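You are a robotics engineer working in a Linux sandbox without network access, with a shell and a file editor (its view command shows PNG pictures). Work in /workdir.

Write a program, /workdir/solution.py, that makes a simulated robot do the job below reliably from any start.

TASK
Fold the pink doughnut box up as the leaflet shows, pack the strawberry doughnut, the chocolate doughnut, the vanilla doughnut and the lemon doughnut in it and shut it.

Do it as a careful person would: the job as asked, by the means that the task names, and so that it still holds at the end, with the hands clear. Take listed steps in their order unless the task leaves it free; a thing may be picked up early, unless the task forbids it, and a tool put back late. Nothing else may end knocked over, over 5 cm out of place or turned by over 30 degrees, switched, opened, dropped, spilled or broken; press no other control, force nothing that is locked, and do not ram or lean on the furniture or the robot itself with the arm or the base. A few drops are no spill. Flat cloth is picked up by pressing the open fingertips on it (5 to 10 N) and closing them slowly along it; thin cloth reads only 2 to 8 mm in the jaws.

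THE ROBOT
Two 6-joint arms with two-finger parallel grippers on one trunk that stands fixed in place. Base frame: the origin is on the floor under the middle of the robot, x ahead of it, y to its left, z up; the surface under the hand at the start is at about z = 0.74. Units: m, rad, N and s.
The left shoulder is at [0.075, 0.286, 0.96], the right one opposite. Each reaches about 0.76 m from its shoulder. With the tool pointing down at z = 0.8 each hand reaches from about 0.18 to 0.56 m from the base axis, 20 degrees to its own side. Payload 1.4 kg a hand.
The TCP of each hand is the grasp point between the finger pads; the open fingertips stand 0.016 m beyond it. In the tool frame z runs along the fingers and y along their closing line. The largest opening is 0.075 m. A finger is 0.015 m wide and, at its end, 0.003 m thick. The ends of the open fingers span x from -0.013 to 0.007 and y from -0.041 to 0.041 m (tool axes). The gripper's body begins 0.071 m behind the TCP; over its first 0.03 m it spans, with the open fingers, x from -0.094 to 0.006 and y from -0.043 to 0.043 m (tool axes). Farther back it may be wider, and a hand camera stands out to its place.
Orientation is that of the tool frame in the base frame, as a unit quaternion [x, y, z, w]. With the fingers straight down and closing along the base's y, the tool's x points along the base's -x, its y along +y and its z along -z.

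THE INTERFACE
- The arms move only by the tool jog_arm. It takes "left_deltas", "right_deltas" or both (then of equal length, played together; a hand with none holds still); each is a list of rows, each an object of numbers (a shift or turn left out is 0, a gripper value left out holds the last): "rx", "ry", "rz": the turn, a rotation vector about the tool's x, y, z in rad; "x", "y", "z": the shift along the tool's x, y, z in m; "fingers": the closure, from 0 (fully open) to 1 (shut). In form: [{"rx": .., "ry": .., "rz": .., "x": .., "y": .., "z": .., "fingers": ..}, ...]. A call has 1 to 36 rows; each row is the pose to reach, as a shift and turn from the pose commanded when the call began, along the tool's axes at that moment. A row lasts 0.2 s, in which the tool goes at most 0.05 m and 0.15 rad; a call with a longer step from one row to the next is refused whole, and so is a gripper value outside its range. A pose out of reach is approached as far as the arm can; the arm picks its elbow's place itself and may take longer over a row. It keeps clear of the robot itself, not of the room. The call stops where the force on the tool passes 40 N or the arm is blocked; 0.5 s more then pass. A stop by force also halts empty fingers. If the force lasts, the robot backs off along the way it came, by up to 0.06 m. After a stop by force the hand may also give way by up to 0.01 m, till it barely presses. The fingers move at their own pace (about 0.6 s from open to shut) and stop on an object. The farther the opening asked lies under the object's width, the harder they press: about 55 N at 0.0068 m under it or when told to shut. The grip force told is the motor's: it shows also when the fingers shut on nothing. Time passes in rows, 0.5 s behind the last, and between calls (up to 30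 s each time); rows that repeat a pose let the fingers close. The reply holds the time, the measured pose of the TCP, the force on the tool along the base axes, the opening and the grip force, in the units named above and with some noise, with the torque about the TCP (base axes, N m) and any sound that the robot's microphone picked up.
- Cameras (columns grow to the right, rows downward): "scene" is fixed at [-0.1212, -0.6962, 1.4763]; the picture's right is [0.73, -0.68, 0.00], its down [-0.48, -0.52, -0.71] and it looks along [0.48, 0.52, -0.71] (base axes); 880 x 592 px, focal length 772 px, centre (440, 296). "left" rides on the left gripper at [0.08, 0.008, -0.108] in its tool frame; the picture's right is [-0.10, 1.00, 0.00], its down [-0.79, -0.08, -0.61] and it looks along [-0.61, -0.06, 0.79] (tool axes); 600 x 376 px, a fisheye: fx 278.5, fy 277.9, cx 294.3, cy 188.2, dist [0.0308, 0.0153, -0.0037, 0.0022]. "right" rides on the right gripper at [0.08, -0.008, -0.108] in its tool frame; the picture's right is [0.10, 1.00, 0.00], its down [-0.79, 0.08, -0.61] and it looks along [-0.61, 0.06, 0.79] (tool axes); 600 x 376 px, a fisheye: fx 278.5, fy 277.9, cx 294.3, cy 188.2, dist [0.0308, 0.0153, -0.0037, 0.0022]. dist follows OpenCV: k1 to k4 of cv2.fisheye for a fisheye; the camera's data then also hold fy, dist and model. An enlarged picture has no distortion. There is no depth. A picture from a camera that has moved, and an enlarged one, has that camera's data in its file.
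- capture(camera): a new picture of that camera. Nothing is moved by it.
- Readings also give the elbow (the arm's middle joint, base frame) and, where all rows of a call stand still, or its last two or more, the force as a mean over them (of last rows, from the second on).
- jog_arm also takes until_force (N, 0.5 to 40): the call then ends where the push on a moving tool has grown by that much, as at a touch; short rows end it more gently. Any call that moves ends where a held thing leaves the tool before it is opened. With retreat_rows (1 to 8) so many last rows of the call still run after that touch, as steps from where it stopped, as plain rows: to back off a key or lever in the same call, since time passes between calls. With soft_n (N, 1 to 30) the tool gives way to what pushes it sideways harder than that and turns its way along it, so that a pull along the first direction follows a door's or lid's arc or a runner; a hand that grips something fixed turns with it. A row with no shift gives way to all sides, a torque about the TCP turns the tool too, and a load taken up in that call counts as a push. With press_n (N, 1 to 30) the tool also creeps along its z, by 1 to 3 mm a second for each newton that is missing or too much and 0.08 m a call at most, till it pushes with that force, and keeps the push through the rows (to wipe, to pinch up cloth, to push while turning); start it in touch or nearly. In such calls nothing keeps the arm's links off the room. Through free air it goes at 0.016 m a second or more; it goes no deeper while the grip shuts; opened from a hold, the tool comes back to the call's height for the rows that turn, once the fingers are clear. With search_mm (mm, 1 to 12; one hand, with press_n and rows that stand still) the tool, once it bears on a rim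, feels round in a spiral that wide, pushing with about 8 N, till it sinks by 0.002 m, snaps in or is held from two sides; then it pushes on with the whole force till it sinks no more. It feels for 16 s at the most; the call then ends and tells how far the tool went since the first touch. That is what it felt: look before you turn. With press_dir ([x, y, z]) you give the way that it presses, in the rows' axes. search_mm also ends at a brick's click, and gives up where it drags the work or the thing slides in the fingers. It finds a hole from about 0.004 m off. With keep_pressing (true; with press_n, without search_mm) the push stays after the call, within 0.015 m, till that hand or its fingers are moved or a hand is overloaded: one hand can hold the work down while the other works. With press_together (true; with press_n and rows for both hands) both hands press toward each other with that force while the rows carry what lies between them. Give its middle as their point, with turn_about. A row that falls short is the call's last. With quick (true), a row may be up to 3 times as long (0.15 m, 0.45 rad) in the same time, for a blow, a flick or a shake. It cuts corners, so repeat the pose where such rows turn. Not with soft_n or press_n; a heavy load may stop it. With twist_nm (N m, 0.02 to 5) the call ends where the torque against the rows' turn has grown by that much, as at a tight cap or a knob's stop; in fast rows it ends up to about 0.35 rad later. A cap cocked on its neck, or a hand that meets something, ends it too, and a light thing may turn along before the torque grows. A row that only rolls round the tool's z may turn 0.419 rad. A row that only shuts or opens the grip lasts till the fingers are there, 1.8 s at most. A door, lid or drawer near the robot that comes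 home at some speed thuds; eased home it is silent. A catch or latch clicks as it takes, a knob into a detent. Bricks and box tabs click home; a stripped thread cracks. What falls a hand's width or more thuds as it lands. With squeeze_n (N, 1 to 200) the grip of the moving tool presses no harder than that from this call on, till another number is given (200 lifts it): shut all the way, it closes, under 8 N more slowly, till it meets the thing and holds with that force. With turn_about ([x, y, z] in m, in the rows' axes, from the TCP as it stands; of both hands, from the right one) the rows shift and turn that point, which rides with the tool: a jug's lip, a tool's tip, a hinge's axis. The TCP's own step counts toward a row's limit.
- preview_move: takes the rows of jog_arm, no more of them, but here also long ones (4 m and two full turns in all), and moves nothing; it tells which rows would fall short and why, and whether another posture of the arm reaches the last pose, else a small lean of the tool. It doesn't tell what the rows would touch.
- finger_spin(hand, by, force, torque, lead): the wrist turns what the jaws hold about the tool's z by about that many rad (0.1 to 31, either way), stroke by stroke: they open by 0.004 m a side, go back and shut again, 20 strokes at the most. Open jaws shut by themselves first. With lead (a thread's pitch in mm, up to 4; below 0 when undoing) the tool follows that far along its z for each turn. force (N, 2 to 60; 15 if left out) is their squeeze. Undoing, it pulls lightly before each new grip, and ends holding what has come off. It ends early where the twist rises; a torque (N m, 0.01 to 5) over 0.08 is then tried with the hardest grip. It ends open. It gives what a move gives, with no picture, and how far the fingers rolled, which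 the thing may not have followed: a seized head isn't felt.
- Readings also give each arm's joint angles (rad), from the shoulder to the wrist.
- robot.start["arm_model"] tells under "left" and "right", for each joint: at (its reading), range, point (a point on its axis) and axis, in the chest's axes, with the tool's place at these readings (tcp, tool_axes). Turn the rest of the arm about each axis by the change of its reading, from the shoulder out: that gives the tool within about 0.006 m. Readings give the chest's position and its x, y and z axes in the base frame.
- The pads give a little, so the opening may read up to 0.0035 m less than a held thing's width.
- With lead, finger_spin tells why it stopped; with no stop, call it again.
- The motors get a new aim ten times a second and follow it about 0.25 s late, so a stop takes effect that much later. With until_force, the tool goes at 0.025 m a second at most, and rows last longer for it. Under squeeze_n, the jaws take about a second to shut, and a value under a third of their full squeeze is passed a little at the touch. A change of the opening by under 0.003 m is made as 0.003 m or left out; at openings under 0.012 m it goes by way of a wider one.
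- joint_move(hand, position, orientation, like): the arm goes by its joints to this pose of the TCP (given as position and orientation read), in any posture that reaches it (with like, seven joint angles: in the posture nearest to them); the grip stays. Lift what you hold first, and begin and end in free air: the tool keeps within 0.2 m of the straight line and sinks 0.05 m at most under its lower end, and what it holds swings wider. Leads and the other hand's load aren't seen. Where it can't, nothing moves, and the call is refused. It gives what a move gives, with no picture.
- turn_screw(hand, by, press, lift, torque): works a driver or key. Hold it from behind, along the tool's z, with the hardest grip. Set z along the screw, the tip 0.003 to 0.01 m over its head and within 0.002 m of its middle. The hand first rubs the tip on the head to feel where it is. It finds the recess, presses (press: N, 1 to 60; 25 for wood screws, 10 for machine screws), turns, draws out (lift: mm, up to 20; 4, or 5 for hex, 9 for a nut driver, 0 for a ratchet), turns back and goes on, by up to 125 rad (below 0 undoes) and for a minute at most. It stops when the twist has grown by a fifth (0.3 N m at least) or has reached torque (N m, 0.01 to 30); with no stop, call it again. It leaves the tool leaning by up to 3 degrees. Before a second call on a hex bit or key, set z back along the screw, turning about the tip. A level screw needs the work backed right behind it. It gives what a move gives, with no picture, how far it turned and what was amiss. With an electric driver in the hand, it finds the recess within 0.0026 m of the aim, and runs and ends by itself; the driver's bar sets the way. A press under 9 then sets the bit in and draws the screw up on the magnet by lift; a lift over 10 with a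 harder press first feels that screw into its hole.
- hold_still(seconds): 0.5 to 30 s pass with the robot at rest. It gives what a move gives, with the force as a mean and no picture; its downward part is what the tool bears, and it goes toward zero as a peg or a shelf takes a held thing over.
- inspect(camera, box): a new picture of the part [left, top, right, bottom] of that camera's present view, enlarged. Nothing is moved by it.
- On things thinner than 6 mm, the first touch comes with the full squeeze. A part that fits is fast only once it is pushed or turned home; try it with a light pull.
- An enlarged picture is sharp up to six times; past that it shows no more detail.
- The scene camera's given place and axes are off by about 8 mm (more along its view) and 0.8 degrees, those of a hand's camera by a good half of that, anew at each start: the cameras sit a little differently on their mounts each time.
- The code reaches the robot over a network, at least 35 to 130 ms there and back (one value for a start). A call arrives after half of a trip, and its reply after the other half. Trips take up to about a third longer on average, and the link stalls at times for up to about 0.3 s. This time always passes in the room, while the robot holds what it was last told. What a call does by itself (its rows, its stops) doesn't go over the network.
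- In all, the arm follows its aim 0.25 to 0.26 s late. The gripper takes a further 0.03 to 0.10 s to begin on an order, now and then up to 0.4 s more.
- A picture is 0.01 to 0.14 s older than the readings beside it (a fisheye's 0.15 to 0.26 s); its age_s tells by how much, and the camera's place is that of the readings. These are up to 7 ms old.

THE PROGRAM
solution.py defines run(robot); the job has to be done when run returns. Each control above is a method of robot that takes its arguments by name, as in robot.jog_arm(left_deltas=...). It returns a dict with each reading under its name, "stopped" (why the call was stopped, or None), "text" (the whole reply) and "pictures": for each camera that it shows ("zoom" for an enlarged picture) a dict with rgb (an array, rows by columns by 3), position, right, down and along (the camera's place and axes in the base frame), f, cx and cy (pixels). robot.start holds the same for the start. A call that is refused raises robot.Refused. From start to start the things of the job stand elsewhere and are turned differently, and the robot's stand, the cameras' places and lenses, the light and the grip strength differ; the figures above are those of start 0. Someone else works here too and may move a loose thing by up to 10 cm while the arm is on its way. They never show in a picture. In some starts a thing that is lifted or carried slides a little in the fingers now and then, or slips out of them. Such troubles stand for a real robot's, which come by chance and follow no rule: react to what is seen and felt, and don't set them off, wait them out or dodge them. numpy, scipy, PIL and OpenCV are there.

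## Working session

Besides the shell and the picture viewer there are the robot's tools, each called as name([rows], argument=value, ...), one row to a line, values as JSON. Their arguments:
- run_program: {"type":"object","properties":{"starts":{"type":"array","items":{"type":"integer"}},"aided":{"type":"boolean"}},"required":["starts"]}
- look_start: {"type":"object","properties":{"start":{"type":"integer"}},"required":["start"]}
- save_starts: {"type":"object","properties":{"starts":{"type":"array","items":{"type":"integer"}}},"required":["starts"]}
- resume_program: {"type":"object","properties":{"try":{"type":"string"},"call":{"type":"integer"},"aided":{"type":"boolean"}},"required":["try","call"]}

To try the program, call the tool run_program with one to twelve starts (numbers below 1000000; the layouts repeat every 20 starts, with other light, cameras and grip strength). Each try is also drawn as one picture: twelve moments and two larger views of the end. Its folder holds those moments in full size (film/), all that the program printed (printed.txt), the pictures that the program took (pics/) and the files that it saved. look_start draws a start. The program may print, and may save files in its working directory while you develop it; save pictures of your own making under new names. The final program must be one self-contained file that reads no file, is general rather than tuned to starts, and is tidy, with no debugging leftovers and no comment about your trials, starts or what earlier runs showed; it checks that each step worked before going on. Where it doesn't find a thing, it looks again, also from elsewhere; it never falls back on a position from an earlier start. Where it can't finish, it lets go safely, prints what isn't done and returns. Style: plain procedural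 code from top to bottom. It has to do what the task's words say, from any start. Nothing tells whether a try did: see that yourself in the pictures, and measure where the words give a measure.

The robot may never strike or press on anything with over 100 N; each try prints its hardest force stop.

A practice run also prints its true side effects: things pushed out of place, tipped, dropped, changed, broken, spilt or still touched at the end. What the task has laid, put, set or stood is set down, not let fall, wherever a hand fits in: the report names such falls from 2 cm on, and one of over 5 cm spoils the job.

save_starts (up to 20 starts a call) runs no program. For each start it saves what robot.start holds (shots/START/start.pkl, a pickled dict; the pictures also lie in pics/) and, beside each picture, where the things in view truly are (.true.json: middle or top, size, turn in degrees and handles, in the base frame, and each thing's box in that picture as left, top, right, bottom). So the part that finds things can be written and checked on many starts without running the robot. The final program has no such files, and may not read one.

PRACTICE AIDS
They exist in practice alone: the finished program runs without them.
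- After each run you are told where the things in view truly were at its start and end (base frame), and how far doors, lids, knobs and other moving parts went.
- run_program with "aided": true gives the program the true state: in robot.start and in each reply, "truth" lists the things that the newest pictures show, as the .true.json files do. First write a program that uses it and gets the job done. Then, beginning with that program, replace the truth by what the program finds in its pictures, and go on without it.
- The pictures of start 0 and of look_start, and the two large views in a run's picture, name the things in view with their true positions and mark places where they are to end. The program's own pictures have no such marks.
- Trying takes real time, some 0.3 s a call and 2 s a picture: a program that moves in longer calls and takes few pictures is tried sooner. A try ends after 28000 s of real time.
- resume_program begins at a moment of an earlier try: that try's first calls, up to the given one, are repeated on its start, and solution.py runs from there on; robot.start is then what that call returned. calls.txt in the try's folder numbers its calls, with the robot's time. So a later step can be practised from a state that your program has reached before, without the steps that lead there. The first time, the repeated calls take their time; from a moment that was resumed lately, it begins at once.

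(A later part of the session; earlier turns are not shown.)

```bash
cd /workdir; cat src/a_kin.py src/b_box.py src/c_model.py
```

```text
import re

import cv2
import numpy as np
from scipy.optimize import lsq_linear
from scipy.spatial.transform import Rotation

HANDS = ("left", "right")
TABLE = 0.74
UP = np.array([0.0, 0.0, 1.0])


# ---------------------------------------------------------------- frames

def unit(v):
    v = np.asarray(v, float)
    return v / np.linalg.norm(v)


def turn(axis, angle):
    return cv2.Rodrigues(unit(axis) * angle)[0]


def frame(R=np.eye(3), p=(0, 0, 0)):
    T = np.eye(4)
    T[:3, :3], T[:3, 3] = R, p
    return T


def shifted(T, shift):
    return frame(p=shift) @ T


def inverse(T):
    return frame(T[:3, :3].T, -T[:3, :3].T @ T[:3, 3])


def apply(T, points):
    return np.asarray(points, float) @ T[:3, :3].T + T[:3, 3]


def twist(v):
    """The frame of a small motion: shift v[:3] and rotation vector v[3:]."""
    return frame(cv2.Rodrigues(np.array(v[3:], float))[0], v[:3])


def untwist(T):
    return np.r_[T[:3, 3], Rotation.from_matrix(T[:3, :3]).as_rotvec()]


def swing(point, axis, angle):
    """The motion that turns about a line."""
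    R = turn(axis, angle)
    return frame(R, np.asarray(point) - R @ point)


def on_table(x, y, yaw):
    return frame(turn(UP, yaw), (x, y, TABLE))


# ---------------------------------------------------------------- the arms' kinematics

ARM_BASE = {"left": np.array([0.06, 0.3, 0.96]), "right": np.array([0.06, -0.3, 0.96])}
SHOULDER, UPPER_ARM, WRIST = 0.02, 0.264, 0.074
FOREARM, FOREARM_BEND = np.hypot(0.245, 0.06), np.arctan2(0.06, 0.245)
WRIST_TO_TCP = np.array([0.044, 0.0, 0.1663])
JOINT_LOW = np.array([-2.5, -1.52, 0.5, -1.52, -1.52, -2.04])
JOINT_HIGH = np.array([2.5, 2.04, 3.04, 1.52, 1.52, 2.04])
TIP = 0.016


def joints_read(reply, hand):
    """The six joint angles, counted alike for both arms."""
    q = reply[hand + "_joint angles"]
    s = 1.0 if hand == "left" else -1.0
    return np.array([-s * q[0], q[1], q[3], q[4], s * (q[5] - np.pi / 2), s * q[6]])


def arm_chain(hand, q):
    """The tool's frame, and a point on each joint's axis with that axis."""
    out = np.array([np.cos(q[0]), np.sin(q[0]), 0.0])
    side = np.array([-out[1], out[0], 0.0])
    lean = (q[1], q[1] + q[2] - FOREARM_BEND, q[1] + q[2] + q[3])
    points = [ARM_BASE[hand], ARM_BASE[hand] + SHOULDER * out]
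    for length, angle in zip((UPPER_ARM, FOREARM, WRIST), lean):
        points.append(points[-1] + length * (np.sin(angle) * out + np.cos(angle) * UP))
    link = np.sin(lean[2]) * out + np.cos(lean[2]) * UP
    across = np.cross(link, side)
    z = np.cos(q[4]) * link + np.sin(q[4]) * side
    y = np.cos(q[4]) * side - np.sin(q[4]) * link
    x = -np.cos(q[5]) * across - np.sin(q[5]) * y
    R = np.column_stack([x, np.cross(z, x), z])
    axes = np.array([UP, side, side, side, across, -z])
    return frame(R, points[-1] + R @ WRIST_TO_TCP), np.array(points + points[-1:]), axes


def forward(hand, q):
    return arm_chain(hand, q)[0]


def backward(hand, T):
    """The joint angles of a tool frame, and the room left to the nearest limit (below 0: out of reach)."""
    R = T[:3, :3]
    w = T[:3, 3] - R @ WRIST_TO_TCP - ARM_BASE[hand]
    q1 = np.arctan2(w[1], w[0])
    out = np.array([np.cos(q1), np.sin(q1), 0.0])
    side = np.array([-out[1], out[0], 0.0])
    q5 = np.arcsin(np.clip(R[:, 2] @ side, -1, 1))
    lean = np.arctan2(R[:, 2] @ out, R[2, 2]) % (2 * np.pi)
    link = np.sin(lean) * out + np.cos(lean) * UP
    y = np.cos(q5) * side - np.sin(q5) * link
    across = -np.cos(lean) * out + np.sin(lean) * UP
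    q6 = np.arctan2(-R[:, 0] @ y, -R[:, 0] @ across)
    r, h = (w - WRIST * link) @ out - SHOULDER, w[2] - WRIST * link[2]
    cosine = (r * r + h * h - UPPER_ARM ** 2 - FOREARM ** 2) / (2 * UPPER_ARM * FOREARM)
    bend = np.arccos(np.clip(cosine, -1, 1))
    q2 = np.arctan2(r, h) - np.arctan2(FOREARM * np.sin(bend), UPPER_ARM + FOREARM * np.cos(bend))
    q3 = bend + FOREARM_BEND
    q = np.array([q1, q2, q3, lean - q2 - q3, q5, q6])
    return q, room_at(q) - 3.0 * max(0.0, cosine - 1)


def room_at(q):
    """How far these joint angles are from the nearest limit."""
    return min(np.min(q - JOINT_LOW), np.min(JOINT_HIGH - q))


def tip_of(T):
    return apply(T, (0, 0, TIP))


def joints_for(hand, T, margin=0.05):
    """Joint angles that put the fingertips where this frame has them, turned as near to it as the limits allow."""
    q, room = backward(hand, T)
    if room >= margin:
        return q
    low, high = JOINT_LOW + margin, JOINT_HIGH - margin
    q = np.clip(q, low, high)
    for _ in range(8):
        F, points, axes = arm_chain(hand, q)
        J = np.c_[np.cross(axes, tip_of(F) - points), 0.02 * axes].T
        miss = np.r_[tip_of(T) - tip_of(F), 0.02 * untwist(T @ inverse(F))[3:]]
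        q = q + lsq_linear(J, miss, (np.maximum(low - q, -0.3), np.minimum(high - q, 0.3)), method="bvls").x
    return q


# ---------------------------------------------------------------- the blank
# Box frame: origin on the table under the floor's middle, y to the front wall, x to the far side.

CARD = 0.003


def make_panels():
    """Each panel: its parent, a point on its crease, the way out from the crease, its flat outline."""
    def mirrored(half):
        return half + [(-x, y) for x, y in half[::-1]]

    table = {
        "floor": (None, (0, 0), (0, 1), mirrored([(91.5, -96.5), (91.5, 96.5)])),
        "front": ("floor", (0, 96.5), (0, 1), mirrored([(90.5, 96.5), (92.3, 101), (92.3, 144.6)])),
        "top": ("front", (0, 144.6), (0, 1), mirrored([(88.3, 144.6), (88.3, 151.3)])),
        "inner": ("top", (0, 151.3), (0, 1), mirrored([(88.4, 151.3), (85.4, 196.2)])),
        "back": ("floor", (0, -96.5), (0, -1), mirrored([(90.8, -144.5), (90.8, -96.5)])),
        "lid": ("back", (0, -144.5), (0, -1), mirrored([(87.3, -326.6), (87.3, -144.5)])),
        "flap": ("lid", (0, -326.6), (0, -1), mirrored([(70.5, -365.8), (81.8, -326.6)])),
    }
    for name, s in (("near", -1), ("far", 1)):
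        for part, parent, point, way, outline in (
                ("side", "floor", (91.5, 0), (1, 0), [(91.5, -93.1), (138.9, -93.1), (138.9, 93.1), (91.5, 93.1)]),
                ("front ear", name + " side", (116, 93.1), (0, 1),
                 [(94.4, 93.1), (137, 93.1), (137, 132.5), (127.1, 152.1), (94.4, 152.1)]),
                ("back ear", name + " side", (116, -93.1), (0, -1),
                 [(94.4, -147.7), (127.2, -147.7), (137, -128), (137, -93.1), (94.4, -93.1)]),
                ("wing", "lid", (87.3, -235), (1, 0),
                 [(87.3, -319.3), (126.6, -303.7), (126.6, -193.5), (118.6, -178), (111.1, -166.2), (102.9, -157.4),
                  (94.4, -151.5), (87.3, -150.2)])):
            table[name + " " + part] = (parent, (s * point[0], point[1]), (s * way[0], way[1]),
                                        [(s * x, y) for x, y in outline][::s])
    return {name: {"parent": parent, "point": np.r_[np.array(point) / 1000, CARD / 2], "way": np.r_[way, 0.0],
                   "axis": np.cross(np.r_[way, 0.0], UP), "outline": np.array(outline, float) / 1000}
            for name, (parent, point, way, outline) in table.items()}


PANELS = make_panels()
TABS = [np.array([(s * 67.6, 196.2), (s * 65.9, 199.1), (s * 34.5, 199.1), (s * 32.8, 196.2)][::s]) / 1000
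        for s in (-1, 1)]
PIECES = [(name, panel["outline"]) for name, panel in PANELS.items()] + [("inner", tab) for tab in TABS]
SLOTS = [np.array([(s * 31.9, 87.8), (s * 68.5, 87.8), (s * 68.5, 92), (s * 31.9, 92)][::s]) / 1000 for s in (-1, 1)]


def panel_frames(angles):
    """For each panel the motion from its flat place to its folded one, in the box frame."""
    frames = {"floor": np.eye(4)}
    for name, panel in PANELS.items():
        if panel["parent"]:
            frames[name] = frames[panel["parent"]] @ swing(panel["point"], panel["axis"], angles.get(name, 0.0))
    return frames


# ---------------------------------------------------------------- what is known of the arms, cameras and box
# One estimate with its covariance holds each arm's errors, the cameras' mounts, the box's place and its creases.

CREASES = [name for name in PANELS if name != "floor"]
ARM_AT = {"left": 0, "right": 30}
SCENE_AT, BOX_AT, CREASE_AT = 60, 66, 69
# For each joint: zero error, camera mount, sag under load, play under load, play against the motor.
ARM_GUESS = np.r_[np.zeros(12), 0, 1.5, 0.3, 6, 5, 5, 0, 0, 0, 2, 1.5, 3, -3, -1.2, 0, -0.5, -1, -1] / 1000
ARM_DOUBT = np.r_[10, 30, 30, 40, 40, 40, 3, 3, 5, 8, 8, 8, 0.1, 1, 1.5, 4, 6, 6,
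                  0.1, 0.1, 0.1, 1.5, 1.5, 3, 1.5, 0.7, 0.7, 0.7, 1, 1] / 1000
STIFFNESS = np.array([80.0, 80.0, 80.0, 40.0, 10.0, 10.0])


def camera_frame(picture):
    U, _, V = np.linalg.svd(np.column_stack([picture["right"], picture["down"], picture["along"]]))
    return frame(U @ V, picture["position"])


def tool_read(reply, hand):
    return frame(Rotation.from_quat(reply[hand + "_orientation"]).as_matrix(), reply[hand + "_position"])


def new_state(robot):
    start = robot.start
    doubt = np.r_[ARM_DOUBT, ARM_DOUBT, 0.007, 0.007, 0.012, [0.012] * 3, 0.1, 0.1, 0.5, [0.002] * len(CREASES)]
    S = {"robot": robot, "x": np.r_[ARM_GUESS, ARM_GUESS, np.zeros(9 + len(CREASES))], "P": np.diag(doubt ** 2),
         "q": {}, "aim": {}, "width": {}, "mount": {}, "drag": {}, "way": {}, "push": {}, "astray": set(),
         "clicks": 0}
    note_readings(S, start)
    S["aimed width"] = dict(S["width"])
    for hand in HANDS:
        S["aim"][hand] = S["q"][hand].copy()
        S["mount"][hand] = inverse(tool_read(start, hand)) @ camera_frame(start["pictures"][hand])
        S["drag"][hand] = np.array([np.zeros(6), np.ones(6)])
        S["way"][hand], S["push"][hand] = np.zeros(6), np.zeros(3)
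    return S


def note_readings(S, reply):
    S["reply"] = reply
    for hand in HANDS:
        q = joints_read(reply, hand)
        T, points, axes = arm_chain(hand, q)
        J = np.c_[np.cross(axes, T[:3, 3] - points) / 0.0002, axes / 0.0015].T
        miss = np.r_[(reply[hand + "_position"] - T[:3, 3]) / 0.0002,
                     untwist(tool_read(reply, hand) @ inverse(T))[3:] / 0.0015]
        S["q"][hand] = q + np.linalg.solve(J.T @ J + np.eye(6) / 0.0015 ** 2, J.T @ miss)
        S["width"][hand] = reply[hand + "_grip_width"]


def push_torques(hand, q, push):
    """The torques about the joints of a push: a force at the fingertips' middle, and maybe a torque."""
    T, points, axes = arm_chain(hand, q)
    torque = push[3:] if len(push) > 3 else 0.0
    return np.sum(axes * (np.cross(tip_of(T) - points, push[:3]) + torque), axis=1)


def weight_torques(hand, q):
    T, points, axes = arm_chain(hand, q)
    centres = np.array([(points[1] + points[2]) / 2, (points[2] + points[3]) / 2, 0.3 * points[3] + 0.7 * points[4],
                        apply(T, (-0.044, 0, -0.16)), apply(T, (-0.04, 0, -0.085))])
    weights = 9.81 * np.array([1.2, 1.0, 0.45, 0.4, 0.55])
    arms = np.einsum("jk,jlk->jl", axes, np.cross(centres[None] - points[:, None], -UP))
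    return np.sum(arms * weights * (np.arange(2, 7)[None] > np.arange(6)[:, None]), axis=1)


def joint_errors(errors, load, lead):
    """How far the links lie from the motors' readings, under this load and with the aim leading by so much."""
    return (errors[:6] + errors[12:18] * load + errors[18:24] * np.tanh(load / 0.05)
            + errors[24:30] * np.tanh(lead / 0.005))


def arm_errors(S, hand):
    return S["x"][ARM_AT[hand]:ARM_AT[hand] + 30]


def load_and_lead(S, hand):
    """The torques on the joints, and how far the aims lead beyond what the hand's push takes."""
    q = S["q"][hand]
    torques = push_torques(hand, q, S["push"][hand])
    return weight_torques(hand, q) - torques, S["aim"][hand] - q - torques / STIFFNESS


def true_joints(S, hand):
    return S["q"][hand] + joint_errors(arm_errors(S, hand), *load_and_lead(S, hand))


def true_tool(S, hand):
    return forward(hand, true_joints(S, hand))


def box_frame(S):
    return on_table(*S["x"][BOX_AT:BOX_AT + 3])


def crease_angles(S):
    return dict(zip(CREASES, S["x"][CREASE_AT:]))


def expect(S, index, value, doubt):
    """Replace what is known of one number by a guess."""
    S["x"][index] = value
    S["P"][index, :] = S["P"][:, index] = 0.0
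    S["P"][index, index] = doubt ** 2


def expect_crease(S, name, degrees, doubt):
    expect(S, CREASE_AT + CREASES.index(name), np.radians(degrees), np.radians(doubt))


def box_may_have_moved(S, shift):
    for k, doubt in enumerate((shift, shift, 6 * shift)):
        S["P"][BOX_AT + k, BOX_AT + k] += doubt ** 2


def crease_frame(S, name, degrees=0.0):
    """The frame of a panel when folded so far: origin on its crease, x out along it, z off its inner face."""
    panel = PANELS[name]
    flat = frame(np.column_stack([panel["way"], -panel["axis"], UP]), panel["point"])
    return box_frame(S) @ panel_frames(crease_angles(S))[panel["parent"]] @ flat @ folded(degrees)


def folded(degrees):
    return frame(turn((0, -1, 0), np.radians(degrees)))


def degrees_of(S, name):
    return np.degrees(crease_angles(S)[name])
```

```bash
cd /workdir; cat src/d_see.py src/e_move.py
```

```text
# ---------------------------------------------------------------- seeing the box

def project(picture, points):
    """Pixels of points that are given in the camera's frame."""
    x, y, z = points[..., 0], points[..., 1], points[..., 2]
    if picture.get("model") == "fisheye":
        r = np.hypot(x, y) + 1e-12
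        t = np.arctan2(r, z)
        scale = t * np.polyval(np.r_[picture["dist"][::-1], 1.0], np.minimum(t, 1.5) ** 2) / r
    else:
        scale = 1 / np.maximum(z, 1e-3)
    return np.stack([picture["cx"] - 0.5 + picture["f"] * scale * x,
                     picture["cy"] - 0.5 + picture.get("fy", picture["f"]) * scale * y], axis=-1)


def sample(image, pixels):
    """The image's values at these pixels, and zero outside."""
    pixels = np.clip(pixels, -100, 3000).astype(np.float32)
    flat = pixels.reshape(len(pixels), -1, 2)
    return cv2.remap(image, flat[..., 0], flat[..., 1], cv2.INTER_LINEAR).reshape(pixels.shape[:-1])


def sides_of(outline):
    """The outward normals of a convex outline's sides, and how far out they lie."""
    edges = np.roll(outline, -1, axis=0) - outline
    normals = np.c_[edges[:, 1], -edges[:, 0]] / np.linalg.norm(edges, axis=1)[:, None]
    return normals, np.sum(outline * normals, axis=1)


def inside_outline(outline, points):
    normals, offsets = sides_of(outline)
    return np.all(points[..., :2] @ normals.T < offsets, axis=-1)


def is_cut(point, normal):
    """Whether the blank ends at this point of a piece's outline."""
    return not any(inside_outline(outline, point + 0.0002 * normal) for _, outline in PIECES)


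def make_rim():
    """Points along the borders of both faces of each piece: panel, flat place, direction."""
    rim = []
    for name, outline in PIECES + [("floor", slot[::-1]) for slot in SLOTS]:
        for a, b in zip(outline, np.roll(outline, -1, axis=0)):
            count = int(np.linalg.norm(b - a) / 0.004)
            rim += [np.r_[list(PANELS).index(name), a + (b - a) * (k + 0.5) / count, z, unit(b - a), 0]
                    for k in range(count) for z in (0, CARD)]
    rim = np.array(rim)
    return rim[:, 0].astype(int), rim[:, 1:4], rim[:, 4:7]


def make_slab(outline):
    """The planes that bound a piece of card: normals, offsets, and which of them are cut edges."""
    normals, offsets = sides_of(outline)
    middles = (outline + np.roll(outline, -1, axis=0)) / 2
    return (np.r_[np.c_[normals, 0 * offsets], [UP, -UP]], np.r_[offsets, CARD, 0],
            np.array([is_cut(p, normal) for p, normal in zip(middles, normals)] + [False] * 2))


RIM_PANEL, RIM_POINT, RIM_WAY = make_rim()
SLABS = [(name, *make_slab(outline)) for name, outline in PIECES]
CARRIES = np.eye(len(PANELS), dtype=bool)
for _child, _panel in enumerate(PANELS.values()):
    if _panel["parent"]:
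        CARRIES[:, _child] |= CARRIES[:, list(PANELS).index(_panel["parent"])]


def cast_rays(frames, eye, points):
    """From the eye through the points: the share of the way to the first card met, and whether it shows pink."""
    share, pink = np.full(len(points), np.inf), np.zeros(len(points), bool)
    for name, normals, offsets, cut in SLABS:
        start, way = apply(inverse(frames[name]), eye), (points - eye) @ frames[name][:3, :3]
        slope = way @ normals.T + 1e-12
        t = (offsets - normals @ start) / slope
        enter = np.where(slope < 0, t, 0.0)
        near = enter.max(axis=1)
        meets = (near > 0) & (near < np.minimum(share, np.where(slope > 0, t, np.inf).min(axis=1)))
        shows = ~cut[enter.argmax(axis=1)]
        if name == "floor":
            for slot in SLOTS:
                shows &= ~inside_outline(slot, start + near[:, None] * way)
        share[meets], pink[meets] = near[meets], shows[meets]
    return share, pink


def visible_rim(angles, eye):
    """The rim points at which, seen from the eye, pink ends: their indices, and the way across to the other side."""
    frames = panel_frames(angles)
    F = np.array(list(frames.values()))[RIM_PANEL]
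    point = np.einsum("nij,nj->ni", F[:, :3, :3], RIM_POINT) + F[:, :3, 3]
    distance = np.linalg.norm(eye - point, axis=1)
    across = np.cross(np.einsum("nij,nj->ni", F[:, :3, :3], RIM_WAY), (eye - point) / distance[:, None])
    size = np.linalg.norm(across, axis=1)
    chosen = np.flatnonzero((cast_rays(frames, eye, point)[0] > 1 - 0.0005 / distance) & (size > 0.25))
    point, across = point[chosen], across[chosen] / size[chosen, None]
    a, b, c, d = (cast_rays(frames, eye, point + offset * across)[1] for offset in (-0.002, -0.0005, 0.0005, 0.002))
    edge = (a == b) & (b != c) & (c == d)
    return chosen[edge], (across * np.where(a, 1, -1)[:, None])[edge]


def pinkness(picture):
    """How pink each pixel is, and where the dark robot hides the view."""
    rgb = picture["rgb"].astype(np.float32)
    pink = cv2.GaussianBlur((rgb[..., 0] + rgb[..., 2]) / 2 - rgb[..., 1], (0, 0), 0.6)
    bright = cv2.GaussianBlur(rgb.max(axis=2), (0, 0), 1.0)
    card = np.median(bright[pink >= np.percentile(pink, 97)])
    dark = cv2.morphologyEx(np.uint8(bright < 0.42 * card), cv2.MORPH_OPEN, np.ones((7, 7)))
    seen = cv2.erode(1 - dark, np.ones((9, 9)), borderValue=0)
    return pink / np.percentile(pink, 97), seen.astype(np.float32)


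def camera_model(S, camera, picture):
    """A function that gives the camera's true frame for an estimate."""
    if camera == "scene":
        return lambda x: camera_frame(picture) @ twist(x[SCENE_AT:SCENE_AT + 6])
    q = S["q"][camera]
    load, lead = load_and_lead(S, camera)

    def true_frame(x):
        errors = x[ARM_AT[camera]:ARM_AT[camera] + 30]
        return forward(camera, q + joint_errors(errors, load, lead)) @ S["mount"][camera] @ twist(errors[6:12])
    return true_frame


def fit_box(S, camera, picture, reach=12):
    """Update the estimate by the card's edges in a picture; counts each panel's rim points: found, and in view."""
    pink, seen = pinkness(picture)
    true_frame = camera_model(S, camera, picture)
    size = len(S["x"])
    shake = np.r_[[0.0005] * 3, [0.002] * 3] * (0.1 if camera == "scene" else 1.0)
    prior = np.linalg.inv(np.block([[S["P"], np.zeros((size, 6))], [np.zeros((6, size)), np.diag(shake ** 2)]]))
    guess = np.r_[S["x"], np.zeros(6)]
    x = guess.copy()
    own = range(SCENE_AT, SCENE_AT + 6) if camera == "scene" else range(ARM_AT[camera], ARM_AT[camera] + 30)
    placing = np.r_[own, BOX_AT:BOX_AT + 3, size:size + 6]

    def view(x):
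        return inverse(true_frame(x) @ twist(x[size:])) @ on_table(*x[BOX_AT:BOX_AT + 3])

    for radius in [r for r in (40, 28, 18, 12, 8, 5, 3, 3) if r <= reach]:
        V = view(x)
        angles = dict(zip(CREASES, x[CREASE_AT:size]))
        rim, across = visible_rim(angles, inverse(V)[:3, 3])
        panel, frames = RIM_PANEL[rim], V @ np.array(list(panel_frames(angles).values()))
        R = frames[panel, :3, :3]
        points = np.einsum("nij,nj->ni", R, RIM_POINT[rim]) + frames[panel, :3, 3]
        pixels = project(picture, points)
        slope = np.stack([project(picture, points + 1e-5 * e) - pixels for e in np.eye(3)], axis=-1) / 1e-5
        along = np.einsum("nij,njk,nk->ni", slope, R, RIM_WAY[rim])
        out = np.c_[along[:, 1], -along[:, 0]] / np.linalg.norm(along, axis=1)[:, None]
        out *= np.sign(np.einsum("ni,nij,nj->n", out, slope, across @ V[:3, :3].T))[:, None]
        steps = np.arange(-radius - 2, radius + 2.1, 0.5)
        line = pixels[:, None] + steps[None, :, None] * out[:, None]
        values, clear = sample(pink, line), sample(seen, line)
        fall = (values[:, :-4] - values[:, 4:]) * (clear[:, 2:-2] > 0.9)
        fall = (fall[:, :-2] + fall[:, 1:-1] + fall[:, 2:]) / 3
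        steps = steps[3:-3]
        best = np.clip(np.argmax(fall * np.exp(-0.5 * (steps / radius) ** 2), axis=1), 1, len(steps) - 2)
        a, b, c = (fall[np.arange(len(best)), best + k] for k in (-1, 0, 1))
        miss = steps[best] + np.clip(0.25 * (a - c) / np.minimum(a - 2 * b + c, -1e-6), -0.5, 0.5)
        shown = (clear[:, clear.shape[1] // 2] > 0.9) & (np.hypot(points[:, 0], points[:, 1]) < 2.2 * points[:, 2])
        found = shown & (b > 0.2)
        pull = np.einsum("ni,nij->nj", out, slope)
        J = np.zeros((len(points), size + 6))
        shifts = np.array([untwist(view(x + 1e-6 * np.eye(size + 6)[k]) @ inverse(V)) / 1e-6 for k in placing])
        J[:, placing] = np.c_[pull, np.cross(points, pull)] @ shifts.T
        for k, name in enumerate(CREASES):
            F = frames[k + 1]
            moves = np.cross(F[:3, :3] @ PANELS[name]["axis"], points - apply(F, PANELS[name]["point"]))
            J[:, CREASE_AT + k] = np.sum(pull * moves, axis=1) * CARRIES[k + 1, panel]
        step = np.zeros(size + 6)
        for scale in (radius, radius / 2, radius / 4, radius / 6, radius / 6):
            weight = found / (1 + ((miss - J @ step) / max(scale, 0.7)) ** 2) ** 2
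            noise = max(0.7, scale) ** 2
            H = prior + J.T @ (J * weight[:, None]) / noise
            step = np.linalg.solve(H, J.T @ (weight * miss) / noise - prior @ (x - guess))
        x += step
    S["x"], S["P"] = x[:size], np.linalg.inv(H)[:size, :size]
    S["dbg"] = (pixels, weight, shown, panel)  #dev
    return np.array([np.bincount(panel[chosen], minlength=len(PANELS)) for chosen in (weight > 0.3, shown)])


def share_found(counts, name=None, least=30):
    """The share of the rim points in view that were found: of the whole box, or of one panel."""
    found, shown = counts.sum(axis=1) if name is None else counts[:, list(PANELS).index(name)]
    return found / max(shown, least)


def search_box(S, camera, picture, span, turns):
    """The place and turn, around the expected ones, at which the card's outline fits a picture best."""
    pink, seen = pinkness(picture)
    pink = cv2.GaussianBlur(np.clip(pink, 0, 1), (0, 0), 1.5)
    back = inverse(camera_model(S, camera, picture)(S["x"]))
    rim, across = visible_rim(crease_angles(S), inverse(back @ box_frame(S))[:3, 3])
    F = np.array(list(panel_frames(crease_angles(S)).values()))[RIM_PANEL[rim]]
    points = np.einsum("nij,nj->ni", F[:, :3, :3], RIM_POINT[rim]) + F[:, :3, 3]
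    pairs = np.array([points - 0.008 * across, points + 0.008 * across])[:, ::len(rim) // 120 + 1]
    steps = np.arange(-span, span + 0.001, 0.008)
    shifts = np.stack(np.meshgrid(steps, steps, [0.0]), axis=-1).reshape(-1, 3)
    x, y, yaw = S["x"][BOX_AT:BOX_AT + 3]
    best = (-np.inf,)
    for angle in yaw + np.arange(-turns, turns + 0.01, 0.05):
        pixels = project(picture, apply(back, apply(on_table(x, y, angle), pairs) + shifts[:, None, None]))
        values, clear = sample(pink, pixels), sample(seen, pixels).min(axis=1)
        scores = np.sum(clear * (values[:, 0] - values[:, 1] - 0.25), axis=1)
        best = max(best, (scores.max(), *(shifts[scores.argmax(), :2] + (x, y)), angle))
    return best[1:]


def take(S, camera):
    return S["robot"].capture(camera=camera)["pictures"][camera]


def best_fit(S, camera, picture, guesses):
    """Fit the picture from each guess, an estimate with its covariance, and keep the fit with the most support."""
    fits = []
    for x, P in guesses:
        S["x"], S["P"] = x.copy(), P.copy()
        counts = fit_box(S, camera, picture, 28)
        fits.append((counts[0].sum() - 0.4 * counts[1].sum(), counts, S["x"], S["P"]))
    counts, S["x"], S["P"] = max(fits, key=lambda fit: fit[0])[1:]
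    return counts


def other_angles(S, x, P, name):
    """Guesses that differ in the angle of one crease."""
    for degrees in range(0, 150, 10 if name in ("back", "lid") else 20):
        S["x"], S["P"] = x.copy(), P.copy()
        expect_crease(S, name, degrees, 12)
        yield S["x"], S["P"]


def look(S, camera, *panels, span=0.12, turns=0.5, picture=None):
    """Update the estimate by a picture, searching where it doesn't fit; tells if the box and these panels showed."""
    picture = picture or take(S, camera)
    x, P = S["x"].copy(), S["P"].copy()
    for attempt in ("near", "wide", "search"):
        if attempt == "wide":
            box_may_have_moved(S, 0.008)
        if attempt == "search":
            for k, (value, doubt) in enumerate(zip(search_box(S, camera, picture, span, turns), (0.01, 0.01, 0.05))):
                expect(S, BOX_AT + k, value, doubt)
        guess = S["x"].copy(), S["P"].copy()
        counts = fit_box(S, camera, picture, 12 if attempt == "near" else 28)
        for name in panels:
            if share_found(counts, name, 8) < 0.7:
                counts = best_fit(S, camera, picture, [guess] + list(other_angles(S, *guess, name)))
                guess[0][CREASE_AT:] = S["x"][CREASE_AT:]
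                attempt += ' ' + name  #dev
        S["share"] = '%s %.2f' % (attempt, share_found(counts)) + ''.join(' %d/%d' % tuple(counts[:, list(PANELS).index(n)]) for n in panels)  #dev
        if share_found(counts) > 0.55:
            return all(share_found(counts, name, 8) > 0.5 for name in panels)
        S["x"], S["P"] = x.copy(), P.copy()
    return False


def fit_fingertips(S, hand):
    """Update the camera's mount by where the open or shut fingertips show."""
    picture = S["robot"].inspect(camera=hand, box=[200, 90, 400, 230])["pictures"]["zoom"]
    bright = picture["rgb"].max(axis=2)
    dark = cv2.morphologyEx(np.uint8(bright < 0.55 * np.median(bright[:280])), cv2.MORPH_OPEN, np.ones((5, 5)))
    labels = cv2.connectedComponents(dark)[1]
    half = S["width"][hand] / 2 + 0.002
    at = ARM_AT[hand] + 6
    for y in ((-half, half) if half > 0.005 else (0.0,)):
        def pixel(mount):
            return project(picture, apply(inverse(S["mount"][hand] @ twist(mount)), (0.005, y, TIP)))
        mount = S["x"][at:at + 6]
        guess = pixel(mount)
        rows, columns = np.nonzero(np.isin(labels, np.setdiff1d(labels[-1], [0])))
        near = (np.abs(columns - guess[0]) < 60) & (np.abs(rows - guess[1]) < 70)
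        if near.sum() < 200:
            return False
        top = rows[near].min()
        miss = np.array([columns[near & (rows < top + 6)].mean(), top]) - guess
        J = np.zeros((2, len(S["x"])))
        J[:, at:at + 6] = np.column_stack([(pixel(mount + 1e-6 * e) - guess) / 1e-6 for e in np.eye(6)])
        spread = J @ S["P"] @ J.T + 1.5 ** 2 * np.eye(2)
        if miss @ np.linalg.solve(spread, miss) > 25:
            return False
        gain = S["P"] @ J.T @ np.linalg.inv(spread)
        S["x"], S["P"] = S["x"] + gain @ miss, S["P"] - gain @ spread @ gain.T
    return True


# ---------------------------------------------------------------- moving

OPEN, PINCH = 0.075, 0.001


def tool_pose(point, fingers, front, spot=(0.0, 0.0, TIP)):
    """The tool frame with this spot of it at the point, its z along `fingers` and its x toward `front`."""
    z = unit(fingers)
    y = unit(np.cross(z, front))
    R = np.column_stack([np.cross(y, z), y, z])
    return frame(R, np.asarray(point) - R @ spot)


def friction(load):
    """How far the aim has to lead each joint to move it."""
    return np.array([4, 5, 5, 12, 13, 10]) / 1000 + np.array([0, 1.8, 2.6, 2, 0, 0]) * np.abs(load) / 1000


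def aims_for(S, hand, poses, pushes=None):
    """The joint aims that lead the soft arm along these true frames, with these pushes."""
    bias, scale = S["drag"][hand]
    way, before, aims = S["way"][hand], true_joints(S, hand), []
    for k, T in enumerate(poses):
        q = joints_for(hand, T)
        way = np.clip(way + (q - before) / 0.003, -1, 1)
        before = q
        S["push"][hand] = np.zeros(3) if pushes is None else pushes[k]
        torques = push_torques(hand, q, S["push"][hand])
        load = weight_torques(hand, q) - torques
        aims.append(q - joint_errors(arm_errors(S, hand), load, 0.01 * way) + bias
                    + 0.9 * way * scale * friction(load) + torques / STIFFNESS)
    S["way"][hand] = way
    return aims


def short_steps(S, aims):
    """The rows of joint aims, with more between them where a step is too long: (number of the row, aims)."""
    steps, last = [], {hand: S["aim"][hand] for hand in aims}
    for k in range(max(len(rows) for rows in aims.values())):
        goal = {hand: np.clip(rows[min(k, len(rows) - 1)], JOINT_LOW, JOINT_HIGH) for hand, rows in aims.items()}
        moves = [untwist(inverse(forward(hand, last[hand])) @ forward(hand, goal[hand])) for hand in aims]
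        parts = int(max(max(np.linalg.norm(v[:3]) / 0.042, np.linalg.norm(v[3:]) / 0.135) for v in moves)) + 1
        steps += [(k, {hand: last[hand] + (goal[hand] - last[hand]) * (i + 1) / parts for hand in aims})
                  for i in range(parts)]
        last = goal
    return steps


def jog(S, steps, widths, **options):
    """One call of jog_arm with these steps."""
    deltas = {}
    for hand in steps[0][1]:
        back = inverse(forward(hand, S["aim"][hand]))
        rows = deltas[hand + "_deltas"] = []
        for k, goal in steps:
            rows.append(dict(zip(("x", "y", "z", "rx", "ry", "rz"), untwist(back @ forward(hand, goal[hand])).tolist())))
            if hand in widths:
                S["aimed width"][hand] = widths[hand][min(k, len(widths[hand]) - 1)]
                rows[-1]["fingers"] = float(np.clip(1 - S["aimed width"][hand] / OPEN, 0, 1))
        S["aim"][hand] = steps[-1][1][hand]
    reply = S["robot"].jog_arm(**deltas, **options)
    note_readings(S, reply)
    S["clicks"] += str(reply.get("heard")).count("click")
    return reply


def play(S, aims, widths=None, **options):
    """Send joint aims and openings row by row; goes on after a grip has lost its touch, but after no other stop."""
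    widths = {hand: np.ravel(values) for hand, values in (widths or {}).items()}
    steps = short_steps(S, aims)
    while steps:
        reply = jog(S, steps[:36], widths, **options)
        if not reply["stopped"] and "out of reach" not in reply["text"]:
            steps = steps[36:]
            continue
        wanted, lost = dict(S["aim"]), HANDS if reply["stopped"] else list(steps[0][1])
        S["astray"].update(lost)
        S["aim"].update({hand: S["q"][hand].copy() for hand in lost})
        slip = re.search(r"row (\d+).*left the tool", str(reply["stopped"]))
        if not slip:
            for hand in lost:
                S["way"][hand], S["push"][hand] = np.zeros(6), np.zeros(3)
            return False
        steps = steps[min(int(slip[1]), len(steps)) - 1:]
        rest = short_steps(S, {hand: [goal.get(hand, wanted[hand]) for _, goal in steps] for hand in HANDS})
        steps = [(steps[k][0], goal) for k, goal in rest]
    return True


def wait(S, seconds):
    note_readings(S, S["robot"].hold_still(seconds=seconds))


def between(A, B, count):
    """Frames from A, left out, to B; the fingertip goes straight."""
    spin = untwist(inverse(A) @ B)[3:]
    a, b = tip_of(A), tip_of(B)
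    poses = []
    for share in np.arange(1, count + 1) / count:
        R = A[:3, :3] @ cv2.Rodrigues(spin * share)[0]
        poses.append(frame(R, a + share * (b - a) - TIP * R[:, 2]))
    return poses


def follow(S, hand, poses, width=None, pushes=None, rest=1, **options):
    aims = aims_for(S, hand, poses, pushes)
    return play(S, {hand: aims + aims[-1:] * rest}, None if width is None else {hand: width}, **options)


def lead(S, hand, poses, widths, most=16):
    """Go from frame to frame against unknown forces: after each, the push grows by what the soft arm gave way."""
    push = S["push"][hand][:3]
    for T, width in zip(poses, np.broadcast_to(widths, len(poses))):
        if not follow(S, hand, [T], width, [push], rest=0):
            return False
        J = np.array([push_torques(hand, S["q"][hand], e) for e in np.eye(3)])
        give = J / STIFFNESS @ J.T + 0.0007 * np.eye(3)
        push = push + 0.6 * np.linalg.solve(give, tip_of(T) - tip_of(true_tool(S, hand)))
        push = push * min(1.0, most / np.linalg.norm(push))
    return True


def glide(S, hand, T, width=None, speed=0.08, rest=2):
    """Go straight to a true frame."""
    now = true_tool(S, hand)
    v = untwist(inverse(now) @ T)
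    count = int(max(np.linalg.norm(v[:3]) / (0.2 * speed), np.linalg.norm(v[3:]) / 0.1)) + 1
    return follow(S, hand, between(now, T, count), width, rest=rest)


def arc(hand, A, B):
    """Frames from A, left out, to B, on the way that the joints take evenly."""
    a, b = joints_for(hand, A), joints_for(hand, B)
    v = untwist(inverse(A) @ B)
    count = int(max(np.linalg.norm(v[:3]) / 0.035, np.linalg.norm(v[3:]) / 0.12, np.abs(b - a).max() / 0.12)) + 1
    return [forward(hand, a + (b - a) * (k + 1) / count) for k in range(count)]


def raised(T, height):
    """The frame lifted till its fingertips are this high over the table."""
    return shifted(T, max(0.0, TABLE + height - tip_of(T)[2]) * UP)


def travel(S, hand, T, width=None, height=0.09):
    """Go up to this height, across, and down to a true frame; tells whether the hand got there."""
    for _ in range(2):
        if hand in S["astray"]:
            withdraw(S, hand)
        now = true_tool(S, hand)
        up, over = raised(now, height), raised(T, height)
        rise, fall = (int(np.linalg.norm(B[:3, 3] - A[:3, 3]) / 0.025 + 0.9) for A, B in ((now, up), (over, T)))
        across = [raised(F, height) for F in arc(hand, up, over)]
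        poses = between(now, up, rise) + across + between(over, T, fall + 1)
        widths = width if width is None or not rise else [S["aimed width"][hand]] * rise + [width]
        if follow(S, hand, poses, widths, rest=2) and np.linalg.norm(tip_of(true_tool(S, hand)) - tip_of(T)) < 0.012:
            learn_friction(S, hand)
            return True
        print('travel missed by', 1000 * (tip_of(true_tool(S, hand)) - tip_of(T)), S['reply']['text'][:200])  #dev
        S["astray"].add(hand)
    return False


def learn_friction(S, hand):
    """Fit the friction to how far the joints lag behind their aims after a free move."""
    q, way = S["q"][hand], S["way"][hand]
    bias, scale = S["drag"][hand]
    size = friction(weight_torques(hand, q))
    miss = (S["aim"][hand] - q - bias - way * scale * size) * (np.abs(way) > 0.99)
    S["drag"][hand] = np.array([bias + 0.15 * miss, np.clip(scale + 0.15 * miss * way / size, 0.4, 2.0)])


def settle(S, hand, T, within=0.0012, tries=3):
    """Correct the aim, in free air, till the fingertip is where this frame has it."""
    for _ in range(tries):
        if np.linalg.norm(tip_of(true_tool(S, hand)) - tip_of(T)) < within:
            return True
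        q, lead = S["q"][hand], S["aim"][hand] - S["q"][hand]
        miss = joints_for(hand, T) - true_joints(S, hand)
        bias, scale = S["drag"][hand]
        way = np.sign(miss)
        needed = bias + 0.9 * way * scale * friction(weight_torques(hand, q))
        aim = q + miss + way * np.maximum(way * lead, way * needed)
        moves = np.abs(miss) > 0.0015
        S["way"][hand] = np.where(moves, way, S["way"][hand])
        play(S, {hand: [np.where(moves, aim, S["aim"][hand])] * 2})
    return False


def find_aim(S, hand):
    """After a stop, in free air: make the arm's aim a known one again."""
    reply = S["reply"]
    try:
        note_readings(S, S["robot"].joint_move(hand=hand, position=list(reply[hand + "_position"]),
                                               orientation=list(reply[hand + "_orientation"]),
                                               like=list(reply[hand + "_joint angles"])))
        S["aim"][hand] = backward(hand, tool_read(reply, hand))[0]
    except S["robot"].Refused:
        step = np.array([0.02, -0.06, -0.05, 0.04, 0.04, 0.04])
        for _ in range(2):
            home, lags = S["aim"][hand].copy(), []
            for aim in (home + step, home):
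                play(S, {hand: [aim] * 3})
                lags.append(S["q"][hand] - aim)
            S["aim"][hand] = home + np.mean(lags, axis=0) + S["drag"][hand][0]
    S["way"][hand] = np.zeros(6)
    S["astray"].discard(hand)


def withdraw(S, hand, width=None, distance=0.06):
    """Ease off, draw the fingers back along themselves, and find the aim again if a stop lost it."""
    T = true_tool(S, hand)
    back = unit(UP - T[:3, 2])
    poses = [T] + [shifted(T, share * distance * back) for share in (0.05, 0.2, 0.5, 1.0)]
    follow(S, hand, poses, width, pushes=[0.4 * S["push"][hand]] + [np.zeros(3)] * 4)
    if hand in S["astray"]:
        find_aim(S, hand)
```

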